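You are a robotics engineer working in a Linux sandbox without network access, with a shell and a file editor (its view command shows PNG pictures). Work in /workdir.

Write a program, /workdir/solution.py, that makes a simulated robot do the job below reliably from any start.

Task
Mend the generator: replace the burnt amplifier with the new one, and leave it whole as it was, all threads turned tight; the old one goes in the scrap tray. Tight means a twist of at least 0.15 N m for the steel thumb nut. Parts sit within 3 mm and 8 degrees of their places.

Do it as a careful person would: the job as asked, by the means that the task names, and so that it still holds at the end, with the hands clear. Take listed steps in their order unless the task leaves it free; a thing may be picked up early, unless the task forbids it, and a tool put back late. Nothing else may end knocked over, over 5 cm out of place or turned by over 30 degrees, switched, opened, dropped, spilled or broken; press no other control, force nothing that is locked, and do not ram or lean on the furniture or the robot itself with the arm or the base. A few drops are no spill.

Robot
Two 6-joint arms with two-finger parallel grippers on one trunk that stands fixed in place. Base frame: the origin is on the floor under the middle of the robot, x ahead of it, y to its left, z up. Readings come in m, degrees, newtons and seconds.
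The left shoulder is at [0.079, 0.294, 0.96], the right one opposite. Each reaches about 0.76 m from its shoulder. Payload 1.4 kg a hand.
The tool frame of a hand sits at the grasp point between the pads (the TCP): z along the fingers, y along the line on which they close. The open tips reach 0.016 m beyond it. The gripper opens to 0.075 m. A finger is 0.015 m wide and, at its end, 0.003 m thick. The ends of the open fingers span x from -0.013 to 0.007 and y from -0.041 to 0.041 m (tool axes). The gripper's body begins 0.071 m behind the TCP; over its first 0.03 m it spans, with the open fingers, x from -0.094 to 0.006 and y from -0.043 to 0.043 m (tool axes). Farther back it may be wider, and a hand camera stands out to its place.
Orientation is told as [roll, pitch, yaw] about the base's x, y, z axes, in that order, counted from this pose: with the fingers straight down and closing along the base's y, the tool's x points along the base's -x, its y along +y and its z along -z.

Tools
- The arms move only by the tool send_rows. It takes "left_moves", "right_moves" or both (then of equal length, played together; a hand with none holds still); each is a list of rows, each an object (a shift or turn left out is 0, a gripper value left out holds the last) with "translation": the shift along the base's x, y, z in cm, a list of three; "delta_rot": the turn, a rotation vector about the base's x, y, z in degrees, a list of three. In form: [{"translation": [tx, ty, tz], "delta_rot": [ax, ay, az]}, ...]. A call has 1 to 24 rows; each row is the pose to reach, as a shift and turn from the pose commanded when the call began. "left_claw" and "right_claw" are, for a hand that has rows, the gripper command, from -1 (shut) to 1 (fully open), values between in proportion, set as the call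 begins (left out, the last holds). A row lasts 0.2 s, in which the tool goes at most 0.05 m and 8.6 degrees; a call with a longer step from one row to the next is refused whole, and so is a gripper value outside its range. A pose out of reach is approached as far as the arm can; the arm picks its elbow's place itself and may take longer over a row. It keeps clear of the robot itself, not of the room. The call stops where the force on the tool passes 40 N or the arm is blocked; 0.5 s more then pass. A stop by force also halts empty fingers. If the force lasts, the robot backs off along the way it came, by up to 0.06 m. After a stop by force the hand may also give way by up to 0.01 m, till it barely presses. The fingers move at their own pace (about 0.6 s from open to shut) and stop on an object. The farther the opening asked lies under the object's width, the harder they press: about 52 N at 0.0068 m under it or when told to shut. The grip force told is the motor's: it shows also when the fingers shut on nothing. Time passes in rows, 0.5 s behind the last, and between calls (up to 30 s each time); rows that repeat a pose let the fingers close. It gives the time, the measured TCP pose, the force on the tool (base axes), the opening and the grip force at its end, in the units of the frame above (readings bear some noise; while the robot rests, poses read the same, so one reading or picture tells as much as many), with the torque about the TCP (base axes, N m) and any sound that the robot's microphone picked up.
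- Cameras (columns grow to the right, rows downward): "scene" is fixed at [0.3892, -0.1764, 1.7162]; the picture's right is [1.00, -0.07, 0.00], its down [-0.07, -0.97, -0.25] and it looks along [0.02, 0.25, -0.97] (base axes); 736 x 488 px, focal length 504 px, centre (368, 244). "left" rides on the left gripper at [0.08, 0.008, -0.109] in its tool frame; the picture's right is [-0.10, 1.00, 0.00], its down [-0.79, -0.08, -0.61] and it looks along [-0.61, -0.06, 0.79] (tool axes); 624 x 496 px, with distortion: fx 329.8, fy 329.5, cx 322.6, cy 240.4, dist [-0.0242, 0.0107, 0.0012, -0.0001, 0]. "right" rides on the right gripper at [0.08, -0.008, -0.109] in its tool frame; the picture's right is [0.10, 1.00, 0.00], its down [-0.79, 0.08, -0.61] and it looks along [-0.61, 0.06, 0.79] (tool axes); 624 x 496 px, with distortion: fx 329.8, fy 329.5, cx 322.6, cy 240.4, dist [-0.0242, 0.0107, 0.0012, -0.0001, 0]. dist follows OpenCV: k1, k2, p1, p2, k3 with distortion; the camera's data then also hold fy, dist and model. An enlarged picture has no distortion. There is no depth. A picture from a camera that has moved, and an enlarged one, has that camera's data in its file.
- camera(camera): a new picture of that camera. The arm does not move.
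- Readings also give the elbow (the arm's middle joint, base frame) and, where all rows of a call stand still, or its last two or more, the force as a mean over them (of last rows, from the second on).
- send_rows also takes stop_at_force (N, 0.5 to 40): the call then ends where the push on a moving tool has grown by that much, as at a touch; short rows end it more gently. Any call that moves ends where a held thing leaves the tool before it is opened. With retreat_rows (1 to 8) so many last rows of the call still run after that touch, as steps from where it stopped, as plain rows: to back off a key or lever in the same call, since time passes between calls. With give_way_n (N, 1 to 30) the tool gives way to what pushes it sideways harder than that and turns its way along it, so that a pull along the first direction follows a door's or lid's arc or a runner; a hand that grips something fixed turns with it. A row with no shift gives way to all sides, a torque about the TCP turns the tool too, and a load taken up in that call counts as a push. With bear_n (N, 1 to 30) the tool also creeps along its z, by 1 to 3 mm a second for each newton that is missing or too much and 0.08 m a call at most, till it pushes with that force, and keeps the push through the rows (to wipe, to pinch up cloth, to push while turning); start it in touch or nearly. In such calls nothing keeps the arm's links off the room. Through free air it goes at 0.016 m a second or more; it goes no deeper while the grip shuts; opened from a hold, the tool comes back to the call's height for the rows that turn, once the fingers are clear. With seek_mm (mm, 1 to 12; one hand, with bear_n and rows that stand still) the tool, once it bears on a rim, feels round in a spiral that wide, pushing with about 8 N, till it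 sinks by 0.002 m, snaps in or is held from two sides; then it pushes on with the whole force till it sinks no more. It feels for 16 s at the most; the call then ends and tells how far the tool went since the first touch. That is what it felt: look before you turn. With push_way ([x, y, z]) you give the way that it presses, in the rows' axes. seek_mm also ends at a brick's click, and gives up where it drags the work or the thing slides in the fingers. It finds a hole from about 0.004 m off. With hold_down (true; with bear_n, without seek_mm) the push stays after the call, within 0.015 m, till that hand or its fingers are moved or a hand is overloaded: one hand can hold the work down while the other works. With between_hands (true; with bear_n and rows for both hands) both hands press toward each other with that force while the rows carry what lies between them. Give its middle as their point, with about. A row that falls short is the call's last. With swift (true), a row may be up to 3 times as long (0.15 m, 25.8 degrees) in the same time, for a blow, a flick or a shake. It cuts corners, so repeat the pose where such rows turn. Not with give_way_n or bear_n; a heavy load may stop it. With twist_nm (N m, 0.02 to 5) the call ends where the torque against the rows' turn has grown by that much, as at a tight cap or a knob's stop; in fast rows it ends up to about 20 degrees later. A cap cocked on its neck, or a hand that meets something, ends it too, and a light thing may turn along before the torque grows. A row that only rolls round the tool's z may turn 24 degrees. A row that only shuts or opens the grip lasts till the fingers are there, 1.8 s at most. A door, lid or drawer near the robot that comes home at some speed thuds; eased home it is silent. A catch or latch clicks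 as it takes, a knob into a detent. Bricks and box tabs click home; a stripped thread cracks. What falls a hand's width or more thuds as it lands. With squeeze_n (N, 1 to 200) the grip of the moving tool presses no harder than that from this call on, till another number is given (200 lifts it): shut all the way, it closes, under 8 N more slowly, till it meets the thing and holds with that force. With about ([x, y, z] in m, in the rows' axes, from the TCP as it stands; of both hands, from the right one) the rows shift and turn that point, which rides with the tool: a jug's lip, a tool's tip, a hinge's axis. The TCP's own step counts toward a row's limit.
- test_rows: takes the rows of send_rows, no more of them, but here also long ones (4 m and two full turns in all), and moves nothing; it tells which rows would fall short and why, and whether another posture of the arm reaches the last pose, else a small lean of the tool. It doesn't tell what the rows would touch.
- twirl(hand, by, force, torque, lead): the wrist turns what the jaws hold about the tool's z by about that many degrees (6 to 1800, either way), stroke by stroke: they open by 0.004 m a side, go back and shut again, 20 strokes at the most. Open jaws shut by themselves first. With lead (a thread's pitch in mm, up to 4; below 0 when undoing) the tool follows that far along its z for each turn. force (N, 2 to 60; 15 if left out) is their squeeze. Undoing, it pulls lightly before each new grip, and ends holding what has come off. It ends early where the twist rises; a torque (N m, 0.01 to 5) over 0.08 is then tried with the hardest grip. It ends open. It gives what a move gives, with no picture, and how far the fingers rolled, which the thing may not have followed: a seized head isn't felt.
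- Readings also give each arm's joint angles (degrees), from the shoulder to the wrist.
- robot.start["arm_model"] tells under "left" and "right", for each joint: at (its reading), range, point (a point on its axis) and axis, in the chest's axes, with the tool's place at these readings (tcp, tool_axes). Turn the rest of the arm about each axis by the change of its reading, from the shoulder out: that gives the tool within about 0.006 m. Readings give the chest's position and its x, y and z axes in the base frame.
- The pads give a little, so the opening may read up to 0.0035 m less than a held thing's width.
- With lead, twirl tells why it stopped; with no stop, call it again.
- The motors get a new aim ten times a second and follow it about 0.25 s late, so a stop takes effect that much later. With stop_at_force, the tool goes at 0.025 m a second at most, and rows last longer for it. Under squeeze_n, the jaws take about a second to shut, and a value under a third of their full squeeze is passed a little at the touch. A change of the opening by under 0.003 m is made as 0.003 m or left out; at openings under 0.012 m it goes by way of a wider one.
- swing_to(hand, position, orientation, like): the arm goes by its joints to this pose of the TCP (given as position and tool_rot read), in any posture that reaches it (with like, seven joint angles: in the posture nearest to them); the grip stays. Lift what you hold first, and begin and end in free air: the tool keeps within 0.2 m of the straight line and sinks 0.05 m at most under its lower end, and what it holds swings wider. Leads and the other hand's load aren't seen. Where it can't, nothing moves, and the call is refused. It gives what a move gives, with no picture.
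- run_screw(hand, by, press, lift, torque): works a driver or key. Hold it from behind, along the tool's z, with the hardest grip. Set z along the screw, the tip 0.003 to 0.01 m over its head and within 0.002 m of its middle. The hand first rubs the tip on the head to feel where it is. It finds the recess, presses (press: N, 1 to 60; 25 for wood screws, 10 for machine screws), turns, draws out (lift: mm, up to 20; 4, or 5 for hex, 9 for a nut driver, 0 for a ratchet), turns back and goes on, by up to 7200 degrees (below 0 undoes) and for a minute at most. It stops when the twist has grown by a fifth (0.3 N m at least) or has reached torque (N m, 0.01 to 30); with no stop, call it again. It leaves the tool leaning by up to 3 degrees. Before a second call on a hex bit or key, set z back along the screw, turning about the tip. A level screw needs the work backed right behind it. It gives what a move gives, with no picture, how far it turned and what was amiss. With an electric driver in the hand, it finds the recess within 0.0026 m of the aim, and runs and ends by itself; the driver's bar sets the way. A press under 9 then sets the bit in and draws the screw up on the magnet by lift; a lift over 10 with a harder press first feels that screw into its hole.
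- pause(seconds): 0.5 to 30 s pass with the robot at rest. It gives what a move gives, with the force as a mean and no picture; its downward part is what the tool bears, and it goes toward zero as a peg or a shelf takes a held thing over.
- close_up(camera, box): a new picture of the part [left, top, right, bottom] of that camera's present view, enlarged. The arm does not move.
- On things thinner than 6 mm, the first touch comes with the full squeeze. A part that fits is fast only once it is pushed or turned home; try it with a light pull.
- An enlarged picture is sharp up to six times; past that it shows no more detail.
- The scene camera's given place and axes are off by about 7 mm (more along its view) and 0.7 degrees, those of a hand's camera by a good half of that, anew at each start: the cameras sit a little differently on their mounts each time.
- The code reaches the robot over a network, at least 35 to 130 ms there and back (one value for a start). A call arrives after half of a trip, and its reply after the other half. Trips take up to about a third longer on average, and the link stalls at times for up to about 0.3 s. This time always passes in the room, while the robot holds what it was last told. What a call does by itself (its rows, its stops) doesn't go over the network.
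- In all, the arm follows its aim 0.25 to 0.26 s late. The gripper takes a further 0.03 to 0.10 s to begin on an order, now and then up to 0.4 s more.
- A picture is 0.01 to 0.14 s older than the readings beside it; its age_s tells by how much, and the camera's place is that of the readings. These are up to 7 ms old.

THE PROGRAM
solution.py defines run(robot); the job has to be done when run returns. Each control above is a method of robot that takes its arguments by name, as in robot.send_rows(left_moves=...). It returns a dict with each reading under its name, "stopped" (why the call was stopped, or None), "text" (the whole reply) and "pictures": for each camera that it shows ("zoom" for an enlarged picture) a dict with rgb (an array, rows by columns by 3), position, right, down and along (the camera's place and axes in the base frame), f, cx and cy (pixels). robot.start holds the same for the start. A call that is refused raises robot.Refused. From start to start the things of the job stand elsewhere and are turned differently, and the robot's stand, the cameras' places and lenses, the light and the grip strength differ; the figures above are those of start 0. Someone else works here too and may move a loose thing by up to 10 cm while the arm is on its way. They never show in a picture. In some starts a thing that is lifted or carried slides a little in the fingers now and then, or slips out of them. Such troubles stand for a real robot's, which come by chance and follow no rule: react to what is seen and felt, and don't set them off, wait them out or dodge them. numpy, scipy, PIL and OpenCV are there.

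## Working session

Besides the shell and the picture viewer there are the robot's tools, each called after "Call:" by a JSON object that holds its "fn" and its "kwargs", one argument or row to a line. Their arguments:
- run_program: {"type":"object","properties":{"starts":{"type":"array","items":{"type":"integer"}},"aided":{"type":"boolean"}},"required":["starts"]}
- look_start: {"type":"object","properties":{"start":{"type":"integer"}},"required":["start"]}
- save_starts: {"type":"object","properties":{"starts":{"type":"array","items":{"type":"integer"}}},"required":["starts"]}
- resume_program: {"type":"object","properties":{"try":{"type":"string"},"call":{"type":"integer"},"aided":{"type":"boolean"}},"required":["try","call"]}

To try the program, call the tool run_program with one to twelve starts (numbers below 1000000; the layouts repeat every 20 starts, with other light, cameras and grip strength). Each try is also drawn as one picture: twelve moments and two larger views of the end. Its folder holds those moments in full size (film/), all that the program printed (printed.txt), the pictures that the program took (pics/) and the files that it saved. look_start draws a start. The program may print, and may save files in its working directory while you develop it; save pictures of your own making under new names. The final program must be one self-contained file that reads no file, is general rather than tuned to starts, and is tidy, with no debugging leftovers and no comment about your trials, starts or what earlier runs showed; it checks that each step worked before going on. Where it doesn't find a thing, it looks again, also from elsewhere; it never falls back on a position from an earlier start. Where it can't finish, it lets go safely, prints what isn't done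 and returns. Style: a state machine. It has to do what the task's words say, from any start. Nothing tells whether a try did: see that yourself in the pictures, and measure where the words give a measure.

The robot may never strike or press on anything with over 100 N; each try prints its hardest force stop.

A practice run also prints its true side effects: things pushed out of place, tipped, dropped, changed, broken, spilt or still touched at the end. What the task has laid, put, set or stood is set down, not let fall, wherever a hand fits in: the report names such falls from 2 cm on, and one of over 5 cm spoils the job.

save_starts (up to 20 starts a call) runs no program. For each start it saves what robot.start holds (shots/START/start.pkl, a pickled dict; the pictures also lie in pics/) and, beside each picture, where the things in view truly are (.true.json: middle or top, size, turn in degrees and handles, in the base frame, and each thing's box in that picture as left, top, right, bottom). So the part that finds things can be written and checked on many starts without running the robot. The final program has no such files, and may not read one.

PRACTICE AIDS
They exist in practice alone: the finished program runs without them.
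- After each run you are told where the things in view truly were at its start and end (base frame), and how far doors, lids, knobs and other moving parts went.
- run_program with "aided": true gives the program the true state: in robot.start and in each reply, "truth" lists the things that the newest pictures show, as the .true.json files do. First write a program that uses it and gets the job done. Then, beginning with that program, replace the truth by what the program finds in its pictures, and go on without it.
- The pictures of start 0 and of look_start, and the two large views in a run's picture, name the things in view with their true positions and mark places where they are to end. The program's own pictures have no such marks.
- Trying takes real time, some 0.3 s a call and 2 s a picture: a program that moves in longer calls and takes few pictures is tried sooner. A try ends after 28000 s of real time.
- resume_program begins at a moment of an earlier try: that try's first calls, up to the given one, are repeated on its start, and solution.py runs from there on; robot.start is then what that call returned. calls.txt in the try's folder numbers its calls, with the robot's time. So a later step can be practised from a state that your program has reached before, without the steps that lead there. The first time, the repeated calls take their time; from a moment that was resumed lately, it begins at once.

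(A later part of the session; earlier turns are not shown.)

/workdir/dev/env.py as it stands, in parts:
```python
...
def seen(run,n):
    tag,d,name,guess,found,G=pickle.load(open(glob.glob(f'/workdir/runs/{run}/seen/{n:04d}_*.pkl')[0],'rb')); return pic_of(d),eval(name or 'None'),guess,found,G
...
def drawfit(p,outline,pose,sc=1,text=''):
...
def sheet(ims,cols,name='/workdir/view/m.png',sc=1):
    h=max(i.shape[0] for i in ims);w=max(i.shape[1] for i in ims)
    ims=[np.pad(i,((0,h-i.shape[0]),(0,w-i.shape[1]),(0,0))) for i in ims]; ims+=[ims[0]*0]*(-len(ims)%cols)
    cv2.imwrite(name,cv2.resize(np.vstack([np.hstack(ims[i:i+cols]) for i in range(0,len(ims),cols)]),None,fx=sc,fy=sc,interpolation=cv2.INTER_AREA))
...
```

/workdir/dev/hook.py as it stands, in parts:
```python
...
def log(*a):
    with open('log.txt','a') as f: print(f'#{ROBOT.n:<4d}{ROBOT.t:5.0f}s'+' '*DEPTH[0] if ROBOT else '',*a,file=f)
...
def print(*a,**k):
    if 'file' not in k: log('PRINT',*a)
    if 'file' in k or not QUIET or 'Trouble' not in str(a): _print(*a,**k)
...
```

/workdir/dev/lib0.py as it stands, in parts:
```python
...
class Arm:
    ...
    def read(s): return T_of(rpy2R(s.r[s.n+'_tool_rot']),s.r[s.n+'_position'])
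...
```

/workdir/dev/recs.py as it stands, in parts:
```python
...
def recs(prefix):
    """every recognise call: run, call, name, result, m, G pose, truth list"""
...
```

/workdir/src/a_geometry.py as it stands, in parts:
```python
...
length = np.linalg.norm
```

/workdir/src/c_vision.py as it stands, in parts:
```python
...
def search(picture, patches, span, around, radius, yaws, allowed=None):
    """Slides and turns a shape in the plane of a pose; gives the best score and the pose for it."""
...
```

View /workdir/view/m.png

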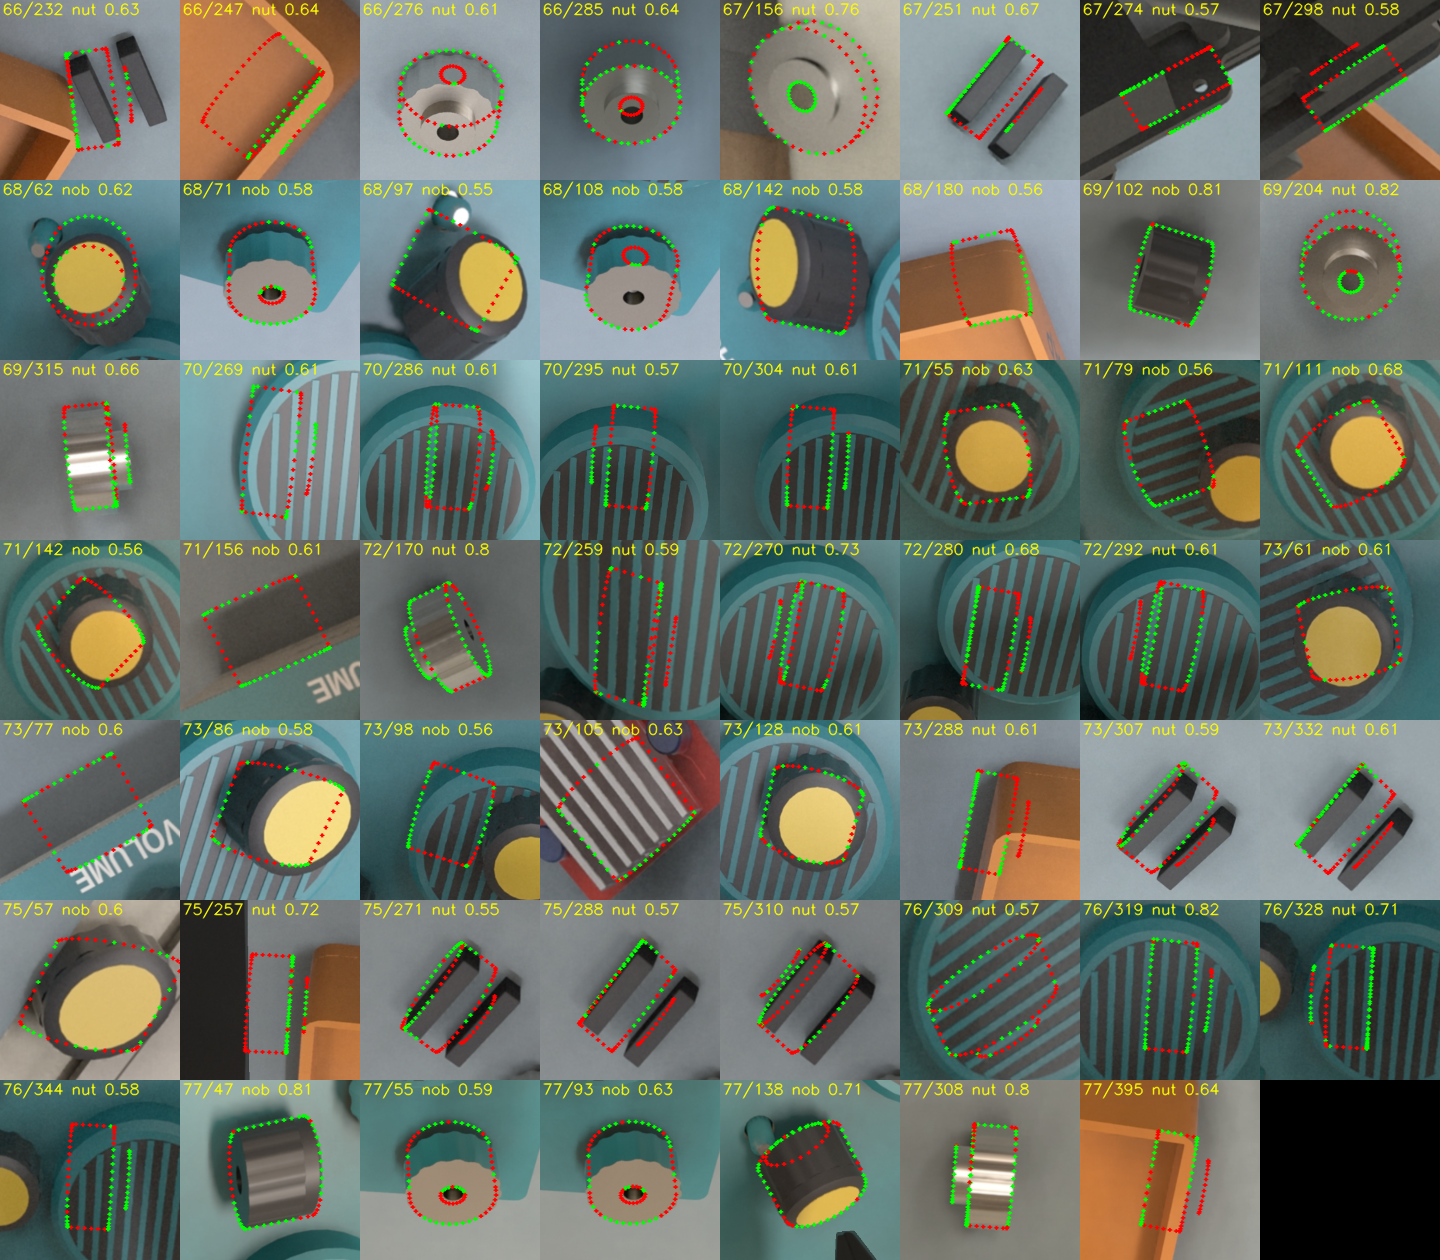

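```bash
cd /workdir && cat > /tmp/a.py <<'E'
import re,glob,numpy as np
for d in sorted(glob.glob('/workdir/runs/036*')):
    L=open(d+'/log.txt').read().split('\n'); out=[]
    for i,l in enumerate(L):
        m=re.search(r'DROP (.*?) G\[(.*?)\]y\S+l(\d+)',l)
        if not m or m[1]=='cover': continue
        t=next((x for x in L[i:] if 'TRUTH '+m[1] in x),None); p=np.array(m[2].split(),int)
        T=eval(t[t.index('['):]) if t else []
        if 'nut' in m[1] or 'knob' in m[1]:
            if not ('right' in m[1]): continue
        out.append(f"{m[1][:7]} from {p[0]},{p[1]} l{m[3]} -> "+' '.join(f'{a[0][0]},{a[0][1]},{a[0][2]}/{a[2]}' for a in T))
    print(d[-2:],' | '.join(out))
E
python3 /tmp/a.py
cat > /tmp/b.py <<'E'
exec(open('/workdir/dev/recs.py').read())
ims=[]
for d in sorted(glob.glob('/workdir/runs/036*')):
    R=[r for r in recs(os.path.basename(d)) if r['name']=='burnt amplifier']
    if not R: continue
    fs=[f for f in sorted(glob.glob(d+'/seen/*_whole.pkl')) if int(os.path.basename(f)[:4])>=R[0]['n']-1]
    r=next((r for r in R if abs(r['G'][0])<70 and abs(r['G'][1])<50 and r['truth'] and length(r['G'][:2]-r['truth'][0][0][:2])<30),None)
    if r is None: continue
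    p,k,g,f,G=seen(r['run'],r['n']); ims.append(drawfit(p,None,None,.6,f"{r['run'][-2:]}/{r['n']} {r['m']}"))
sheet(ims,4)
E
python3 /tmp/b.py
```

```text
66 right n from 25,63 l37 -> 
67 right n from 88,85 l18 -> -96,-173,1/180 145,33,7/0 | burnt a from 113,30 l3 -> 94,41,13/95
68 
69 right n from -138,112 l9 -> 36,108,7/0 -65,91,7/180 | burnt a from 32,16 l10 -> 6,-6,24/95
70 right n from 52,-3 l7 -> 2,79,7/0 161,-148,13/90 | burnt a from 19,36 l8 -> 4,-26,26/17
71 right n from 73,45 l12 -> 8,107,7/0 52,11,46/0 | burnt a from 8,65 l7 -> 13,39,29/148
72 right n from 50,67 l42 -> -40,96,7/0 193,-26,10/30 | burnt a from 73,-36 l5 -> -16,-31,31/121
73 right n from 90,4 l19 -> -44,96,7/0 96,26,7/180 | burnt a from 24,15 l7 -> -11,27,23/10
74 right n from 96,-20 l3 -> 94,-85,7/0 77,26,46/0 | burnt a from 83,59 l9 -> 2,43,29/48
75 right n from 96,40 l17 -> -57,130,7/0 148,-14,7/180 | burnt a from 29,24 l0 -> -7,14,23/0
76 right n from 83,24 l33 -> 328,-44,7/0 61,50,49/31 | burnt a from -73,-5 l4 -> -33,13,22/0
77 right n from 49,-43 l32 -> -105,105,7/0 59,-12,46/0 | burnt a from 46,-15 l9 -> -43,8,24/170
```

View /workdir/view/m.png

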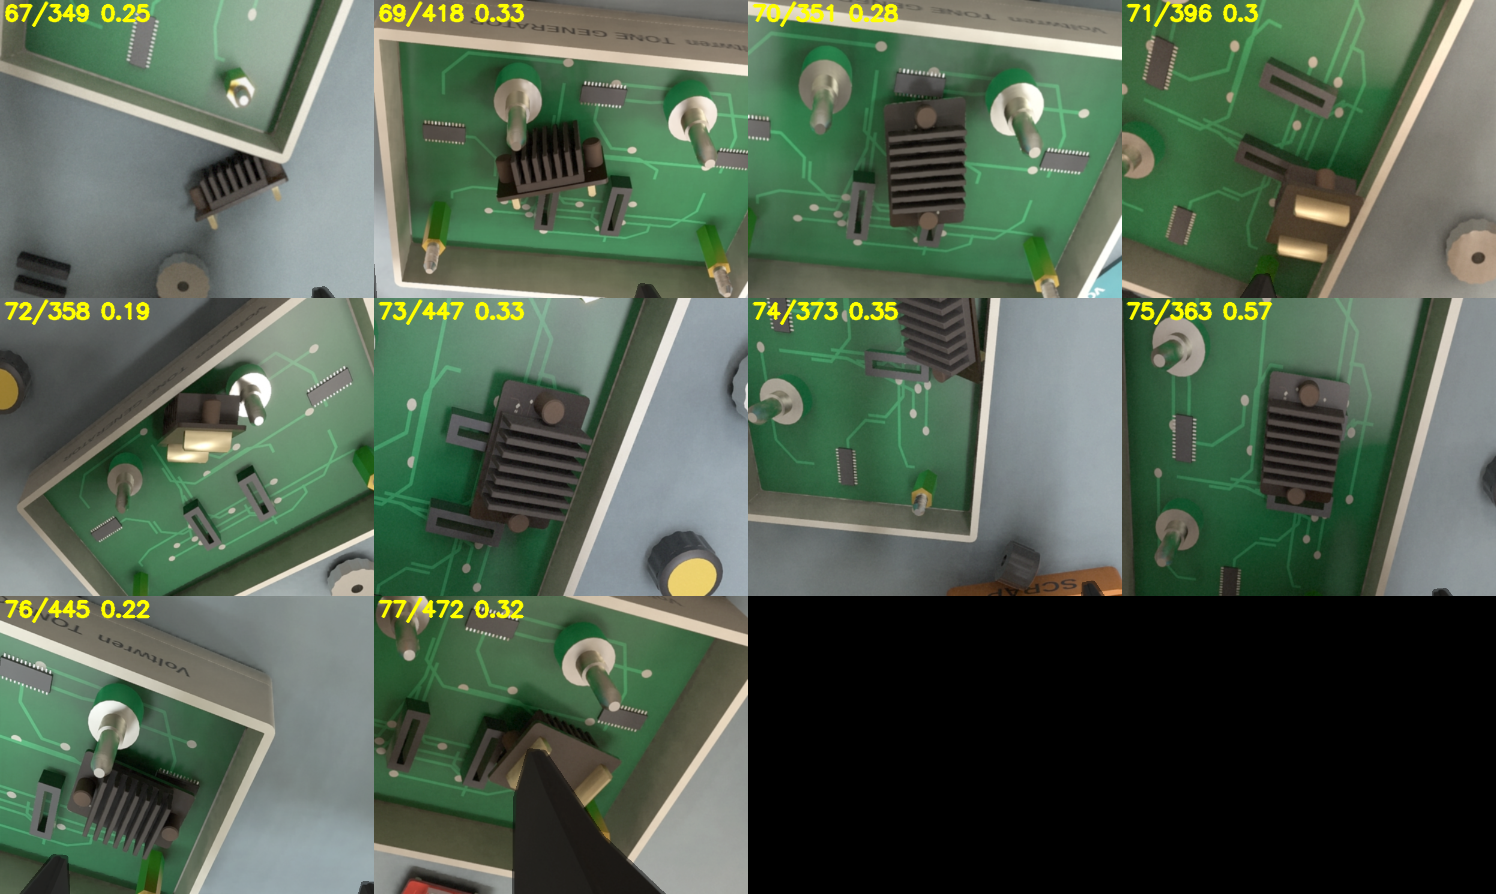

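```bash
cd /workdir && ls && wc -l src/*.py && cat dev/mk.sh && ls runs | tail -30
```

```text
__pycache__
dev
old
pics
runs
shots
solution.py
src
start0
view
  121 src/a_geometry.py
  232 src/b_shapes.py
  167 src/c_vision.py
  262 src/d_arm.py
  336 src/e_bench.py
  180 src/f_plan.py
  338 src/g_hands.py
  157 src/h_job.py
 1793 total
#!/bin/sh
cd /workdir; cat src/[a-z]_*.py > solution.py; if [ -n "$1" ]; then cat dev/hook.py "$@" >> solution.py; fi; python3 -m py_compile solution.py
033_start46
033_start50
033_start51
033_start52
033_start53
033_start54
033_start55
033_start56
033_start57
033_start58
033_start59
034_start58
035_start60
035_start61
035_start62
035_start63
035_start64
035_start65
036_start66
036_start67
036_start68
036_start69
036_start70
036_start71
036_start72
036_start73
036_start74
036_start75
036_start76
036_start77
```

```bash
cd /workdir && cat src/a_geometry.py src/b_shapes.py
```

```text
"""Mends the tone generator: opens it, swaps the burnt amplifier for the new one and closes it.

Lengths are in mm, angles in degrees, poses are 4 x 4 matrices. The world frame has the axes of
the robot's base and z = 0 on the work mat. The origin of a thing is the middle of its underside.
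"""
import re
from collections import Counter
from contextlib import suppress
from copy import copy
from dataclasses import dataclass, replace
from enum import Enum
from functools import partial
from itertools import combinations, product
from typing import Callable

import cv2
import numpy as np
from scipy.spatial.transform import Rotation

MAT_LEVEL = 746.0           # nominal height of the bench; the hand cameras measure the true one
TRAVEL_HEIGHT = 105.0       # of the grasp point: hand and load pass over everything on the mat
TIP = 16.0                  # the fingertips reach this far beyond the grasp point
UP = np.array([0.0, 0.0, 1.0])
FINGERS_DOWN = np.diag([-1.0, 1.0, -1.0])


class Trouble(Exception):
    """A step did not work out and may be tried again."""


# ---------------------------------------------------------------------------------- geometry

def turn(vector):
    """Rotation matrices of rotation vectors."""
    vector = np.asarray(vector, float)
    axes = Rotation.from_rotvec(vector.reshape(-1, 3), degrees=True).as_matrix()
    return axes.reshape(vector.shape[:-1] + (3, 3))


def turn_of(axes):
    """Rotation vectors of rotation matrices."""
    vector = Rotation.from_matrix(axes.reshape(-1, 3, 3)).as_rotvec(degrees=True)
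    return vector.reshape(axes.shape[:-1])


def frame(place=(0, 0, 0), axes=np.eye(3)):
    place, axes = np.asarray(place, float), np.asarray(axes, float)
    pose = np.zeros(np.broadcast_shapes(place.shape[:-1], axes.shape[:-2]) + (4, 4))
    pose[..., :3, :3], pose[..., :3, 3], pose[..., 3, 3] = axes, place, 1
    return pose


def square_axes(columns):
    u, _, v = np.linalg.svd(np.column_stack(columns))
    return u @ v


def level(place, yaw=0.0):
    return frame(place, turn(np.multiply.outer(yaw, UP)))


def hand_down(place, yaw=0.0):
    return level(place, yaw) @ frame(axes=FINGERS_DOWN)


def raised(pose, by):
    return frame(np.multiply.outer(by, UP)) @ pose


def aloft(pose):
    return raised(pose, np.maximum(TRAVEL_HEIGHT - pose[..., 2, 3], 0))


def yaw_of(pose):
    """Turn about the vertical, for a level thing as for a hand that points down."""
    return np.degrees(np.arctan2(-pose[..., 0, 1], pose[..., 1, 1]))


def lean_of(pose):
    """How far the z axis is from the vertical."""
    return np.degrees(np.arccos(np.clip(abs(pose[..., 2, 2]), 0, 1)))


def on_mat(pose):
    return level(pose[:3, 3] * (1, 1, 0), yaw_of(pose))


def nudge(change):
    """The pose made of three shifts and a rotation vector."""
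    return frame(change[..., :3], turn(change[..., 3:]))


def gap(to, start):
    """Shift and rotation vector, in world axes, from one pose to another."""
    axes = to[..., :3, :3] @ np.swapaxes(start[..., :3, :3], -1, -2)
    return np.concatenate([to[..., :3, 3] - start[..., :3, 3], turn_of(axes)], -1)


def moved(pose, change):
    return frame(pose[..., :3, 3] + change[..., :3], turn(change[..., 3:]) @ pose[..., :3, :3])


def carry(pose, points):
    """Points given in the frame of a pose, in the frame that the pose is given in."""
    return np.asarray(points, float) @ np.swapaxes(pose[..., :3, :3], -1, -2) + pose[..., None, :3, 3]


def box_corners(size):
    return np.array([[x / 2, y / 2, z] for z in (0, 1)
                     for x, y in ((-1, -1), (1, -1), (1, 1), (-1, 1))]) * size


def resting(pose, size):
    """The pose, raised or lowered till a box of that size just touches the floor."""
    return raised(pose, -carry(pose, box_corners(size))[..., 2].min(-1))


invert = np.linalg.inv
length = np.linalg.norm


# ------------------------------------------------------------------------------------ shapes
# An edge is a row of point, outward normal, tangent and the mix of red, green and blue that
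# falls when the edge is crossed outwards (zeros: any change of colour).

TEAL, YELLOW, RED, ORANGE = (-1, .6, .4), (.5, .5, -1), (1, -1, 0), (1, 0, -1)
LIGHT, DARK, ANY = (1 / 3,) * 3, (-1 / 3,) * 3, (0, 0, 0)

KNOB_SEATS = [(-30, -28, 40), (30, -28, 40)]
NUT_SEATS = [(-58, 28, 39), (58, 28, 39)]
COVER_SEAT = (0, 0, 36)
AMPLIFIER_SEAT = (0, 16, 12.8)
BOSS = (0, 13)              # the speaker on the cover, by which the cover is held
THREAD_PITCH, THREAD_LENGTH = 0.8, 5.0
TRAY_FLOOR = 4.0


def edge_rows(points, normals, tangents, colour):
    return np.hstack(np.broadcast_arrays(points, normals, tangents, np.array(colour, float)))


def line(start, end, normal, colour, count):
    run = np.subtract(end, start, dtype=float)
    points = start + np.outer((np.arange(count) + .5) / count, run)
    return edge_rows(points, np.array(normal, float), run / length(run), colour)


def ring(centre, radius, colour, count):
    angle = np.arange(count) * 2 * np.pi / count
    normals = np.column_stack([np.cos(angle), np.sin(angle), 0 * angle])
    return edge_rows(centre + radius * normals, normals, np.cross(UP, normals), colour)


def rectangle(sides, top, colour, spacing, corner=0.0, eye=None, foot=None):
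    """Four edges. With an eye, the outline of a box: the walls that face it end at the foot."""
    rows = []
    for normal in np.array([[1, 0, 0], [0, 1, 0], [-1, 0, 0], [0, -1, 0]]):
        out = abs(normal[:2]) @ sides / 2
        half = sum(sides) / 2 - out - corner
        middle = normal * out + UP * (foot if eye is not None and eye @ normal > out else top)
        along = np.cross(UP, normal) * half
        rows.append(line(middle - along, middle + along, normal, colour, int(2 * half / spacing) + 1))
    return np.vstack(rows)


def cylinder(radius, low, high, colour, eye, face=False):
    """The outline of a cylinder as seen from the eye; with face, also all round the end that shows."""
    facing, aside = np.arctan2(eye[1], eye[0]), np.arccos(radius / max(length(eye[:2]), radius))
    count = round((high - low) / 1.6 * length(eye[:2]) / length(eye))
    rows = [line(radius * normal + low * UP, radius * normal + high * UP, normal, colour, count)
            for normal in turn(np.outer(np.degrees([facing - aside, facing + aside]), UP))[..., 0]]
    for height, way in ((low, -1), (high, 1)):
        rim = ring((0, 0, height), radius, colour, round(3.6 * radius))
        flank_shows, end_shows = rim[:, 3:6] @ eye > radius, way * (eye[2] - height) > 0
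        rim[:, 5] = way
        rows.append(rim[(flank_shows != end_shows) | (face and end_shows)])
    return np.vstack(rows)


def posed(rows, pose):
    axes = pose[:3, :3].T
    return np.hstack([carry(pose, rows[:, :3]), rows[:, 3:6] @ axes, rows[:, 6:9] @ axes, rows[:, 9:]])


def outline_at(pose, outline, eye):
    return posed(outline(carry(invert(pose), [eye])[0]), pose)


def knob_outline(eye):
    return ring((0, 0, 16.3), 8.1, YELLOW, 24)


def nut_outline(eye):
    return np.vstack([ring((0, 0, 14), 12.25, ANY, 50), ring((0, 0, 14), 2.8, DARK, 12)])


def whole_knob_outline(eye):
    rows, slope = [cylinder(10.75, 0, 15, ANY, eye)], (eye[2] - 8) / length(eye)
    if slope > 0.1:
        rows.append(knob_outline(eye))
    if slope < -0.3:
        rows.append(ring((0, 0, 0), 3.05, DARK, 20))
    return np.vstack(rows)


def whole_nut_outline(eye):
    rows, slope = [cylinder(12.25, 4, 14, ANY, eye, face=True)], (eye[2] - 7) / length(eye)
    if abs(slope) > 0.3:
        rows.append(ring((0, 0, 14 * (slope > 0)), 2.8, DARK, 24))
    if -0.7 < slope < 0.3:
        hub = ring((0, 0, 0), 6.9, ANY, 30)
        rows.append(hub[hub[:, 3:6] @ eye > 0])
    return np.vstack(rows)


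def cover_outline(eye):
    return rectangle((150, 104), 3, TEAL, 4, corner=4, eye=eye, foot=1.2)


def whole_cover_outline(eye):
    holes = [ring((x, y, 3), radius, ANY, 8) for seats, radius in ((KNOB_SEATS, 3.5), (NUT_SEATS, 3))
             for x, y, _ in seats]
    return np.vstack([cover_outline(eye), *holes])


def case_outline(eye):
    return np.vstack([rectangle((150, 104), 36, LIGHT, 5, corner=6),
                      rectangle((144, 98), 36, DARK, 5, corner=3)])


def amplifier_outline(eye, board=RED):
    rows = [line((x + .76 * s, -11, 21), (x + .76 * s, 11, 21), (s, 0, 0), LIGHT, 4)
            for x in np.linspace(-11.23, 11.23, 7) for s in (-1, 1)]
    low = np.vstack([rectangle((40, 26), 9.2, board, 2, corner=2)]
                    + [ring((x, 0, 17.2), 3.18, ANY, 16) for x in (-16, 16)])
    sight = (eye - low[:, :3]) / (eye[2] - low[:, 2:3])
    behind_sink = [abs(low[:, :2] + sight[:, :2] * share * (21 - low[:, 2:3])).max(1) < 12.5
                   for share in (.3, .6, 1)]
    return np.vstack(rows + [low[~np.any(behind_sink, 0)]])


def tray_outline(eye):
    return rectangle((96, 86), 24, ORANGE, 4, corner=8, eye=eye, foot=0)


def finger_outline(opening):
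    rows = []
    for s in (-1, 1):
        tip, heel, blade, outer_tip, knuckle, root = np.array([
            [5.57, 0, 16], [-5.45, 0, 16], [-24.38, 0, -7.4], [6.23, 2.54, 16], [7.2, 6.86, -12.5],
            [7.2, 24.04, -53.4]]) * (1, s, 1) + (0, s * opening / 2, 0)
        for a, b, normal, count, margin in (
                (tip, heel, (0, -s, 0), 10, .1), (heel, blade, (0, -s, 0), 16, .06),
                (outer_tip, knuckle, (0, s, 0), 20, .08), (knuckle, root, (0, s, 0), 16, .13),
                (tip, outer_tip, UP, 4, .25)):
            rows.append(line(a + margin * (b - a), b - margin * (b - a), normal, DARK, count))
    return np.vstack(rows)


def hand_solids(opening):
    """Corners of convex pieces that hold the two fingers and the gripper's body (tool frame)."""
    blade = np.array([[6, 0, 16], [6, 3, 16], [-6, 0, 16], [-6, 3, 16], [7, 7, -12], [7, 0, -12],
                      [-25, 0, -7], [-25, 6, -7]])
    root = np.array([[7, 7, -12], [7, 0, -12], [-25, 0, -7], [-25, 6, -7], [7, 25, -53], [7, 0, -70],
                     [7, 25, -70], [-50, 0, -43], [-50, 20, -43]])
    body = np.array([[x, y, z] for x in (-94, 8) for y in (-58, 58) for z in (-60, -95)])
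    return [(piece + (0, opening / 2, 0)) * (1, s, 1) for piece in (blade, root) for s in (-1, 1)] + [body]


def hand_points(opening):
    """Points all over the fingers, the gripper's body and the camera (tool frame)."""
    camera = box_corners((44, 60, 44)) + (80, 0, -131)
    return np.array([a + share * (b - a) for solid in (*hand_solids(opening), camera)
                     for a, b in combinations(solid, 2) for share in (0, 1 / 3, 2 / 3, 1)])


@dataclass
class Kind:
    """How one kind of thing looks, is held and goes into its seat."""
    size: tuple
    period: float           # the turn after which it looks the same; 0 if it is round
    outline: Callable       # eye -> edges, for the exact pose
    patches: np.ndarray     # edges whose two sides are compared in the coarse search
    span: float             # the distance of these two sides from the edge
    reach: float = 3.0      # how far from a guess its edges are looked for
    rough: float = 0.25     # how far its true edges may lie from the outline
    aliases: tuple = ((0, 0, 0),)   # shifts and turns by which a coarse search may be misled
    likeness: float = 0.55      # the share of its edges that must match when it is searched for
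    hold: tuple = (0, 0, 0)     # where the grasp point goes
    yaws: tuple = tuple(range(0, 360, 15))      # from which the fingers can shut on it
    width: float = 0.0          # between the fingers
    slack: float = 3.0          # by how much it may be narrower
    entry: float = 0.0          # the height over its seat at which it meets its studs or sockets
    play: float = 1.0           # how far aside it may be there and still slide in
    lead: float = 3.0           # how much deeper than that a light push takes it if it has found them
    rest: float = 0.0           # the height over its seat down to which it can be pushed
    push: float = 0.0           # N that take it there
    snaps: bool = False         # whether it is a push fit
    attitudes: tuple = ()       # the ways in which it may lie after a fall, each a kind of its own
    tilt: float = 0.0           # of such a kind: how far it has toppled about its y axis
    slants: tuple = ()          # and by how much it may lean on something besides

    @property
    def opening(self):
        return self.width + 18

    def fills(self, opening):
        return -self.slack < opening - self.width < 3


def toppled(kind, outline, body, colour):
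    """A round part upright, on its side and upside down; body: the two ends of its widest piece."""
    kind = replace(kind, outline=outline, reach=2, rough=0.5)
    radius, height, waist = kind.width / 2, kind.size[2], np.mean(body)
    lying = lambda place, tilt, **changes: replace(
        kind, tilt=tilt, outline=partial(outline_at, frame(place, turn((0, tilt, 0))), outline), **changes)
    return (kind,
            lying((-waist, 0, radius), 90, period=360, size=(2 * waist, *kind.size[:2]), span=3,
                  yaws=(0, 90, 180, 270), slack=kind.width - np.ptp(body) + 3,
                  patches=rectangle((np.ptp(body) + 2, kind.width), radius, colour, 4)),
            lying((0, 0, height), 180, span=3, patches=ring((0, 0, height - waist), radius + 1, colour, 16)))


AMPLIFIER_ENDS = np.vstack(
    [line((20 * s, -10, 9), (20 * s, 10, 9), (s, 0, 0), RED, 4) for s in (-1, 1)]
    + [line((14 * s, 13 * t, 9), (19 * s, 13 * t, 9), (0, t, 0), RED, 2) for s in (-1, 1) for t in (-1, 1)]
    + [line((12.5 * s, 6 * t, 9), (12.5 * s, 12 * t, 9), (-s, 0, 0), RED, 1) for s in (-1, 1) for t in (-1, 1)])
COVER_PATCHES = np.vstack([rectangle((150, 104), 3, TEAL, 14, corner=8), ring((*BOSS, 17), 21, np.negative(TEAL), 16)])
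NUT_PATCHES = np.vstack([ring((0, 0, 14), 12.3, ANY, 16), ring((0, 0, 14), 2.8, DARK, 6)])
CASE_PATCHES = np.vstack([rectangle(sides, 36, DARK, 12) for sides in ((144, 98), (139, 93))])

KNOB = Kind((22, 22, 16.3), 0, knob_outline, ring((0, 0, 16.3), 8.1, YELLOW, 12), 3,
            hold=(0, 0, 19), width=20.5, entry=11, push=16, snaps=True)
NUT = Kind((25, 25, 14), 0, nut_outline, NUT_PATCHES, 2, rough=0.5,
           hold=(0, 0, 19), width=23.8, entry=12, rest=THREAD_LENGTH, push=3)
COVER = Kind((150, 104, 17), 360, cover_outline, COVER_PATCHES, 7, reach=6,
             hold=(*BOSS, 22), width=46.8, entry=15, play=1.5, push=3)
NEW_AMPLIFIER = Kind((40, 26, 21), 180, amplifier_outline, AMPLIFIER_ENDS, 3, reach=1.5,
                     aliases=tuple((x, 0, 0) for x in (0, -2, 2, -4, 4)),
                     hold=(0, 0, 26.5), yaws=(0, 180), width=23.5,
                     entry=6.4, play=0.8, lead=0.6, push=17, snaps=True)
BURNT_AMPLIFIER = replace(NEW_AMPLIFIER, outline=partial(amplifier_outline, board=DARK),
                          patches=rectangle((42, 28), 10, DARK, 6), span=5)
KNOB.attitudes = toppled(KNOB, whole_knob_outline, (0, 15), DARK)
NUT.attitudes = toppled(NUT, whole_nut_outline, (4, 14), ANY)
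COVER.attitudes = (replace(COVER, outline=whole_cover_outline, slants=(12, 24, 36), likeness=0.7),)
NEW_AMPLIFIER.attitudes = (replace(NEW_AMPLIFIER, slants=(15, 30), likeness=0.65),)
BURNT_AMPLIFIER.attitudes = (replace(BURNT_AMPLIFIER, slants=(15, 30), likeness=0.65),)
OPEN_CASE = Kind((150, 104, 57), 180, case_outline, CASE_PATCHES, 4, reach=8, hold=(*BOSS, 58), width=46.8)
TRAY = Kind((96, 86, 24), 180, tray_outline, rectangle((96, 86), 12, ORANGE, 12, corner=8), 10,
            reach=8, rough=1, aliases=tuple(product((0, -9, 9), (0, -9, 9), (0, 90))), likeness=0.8)
```

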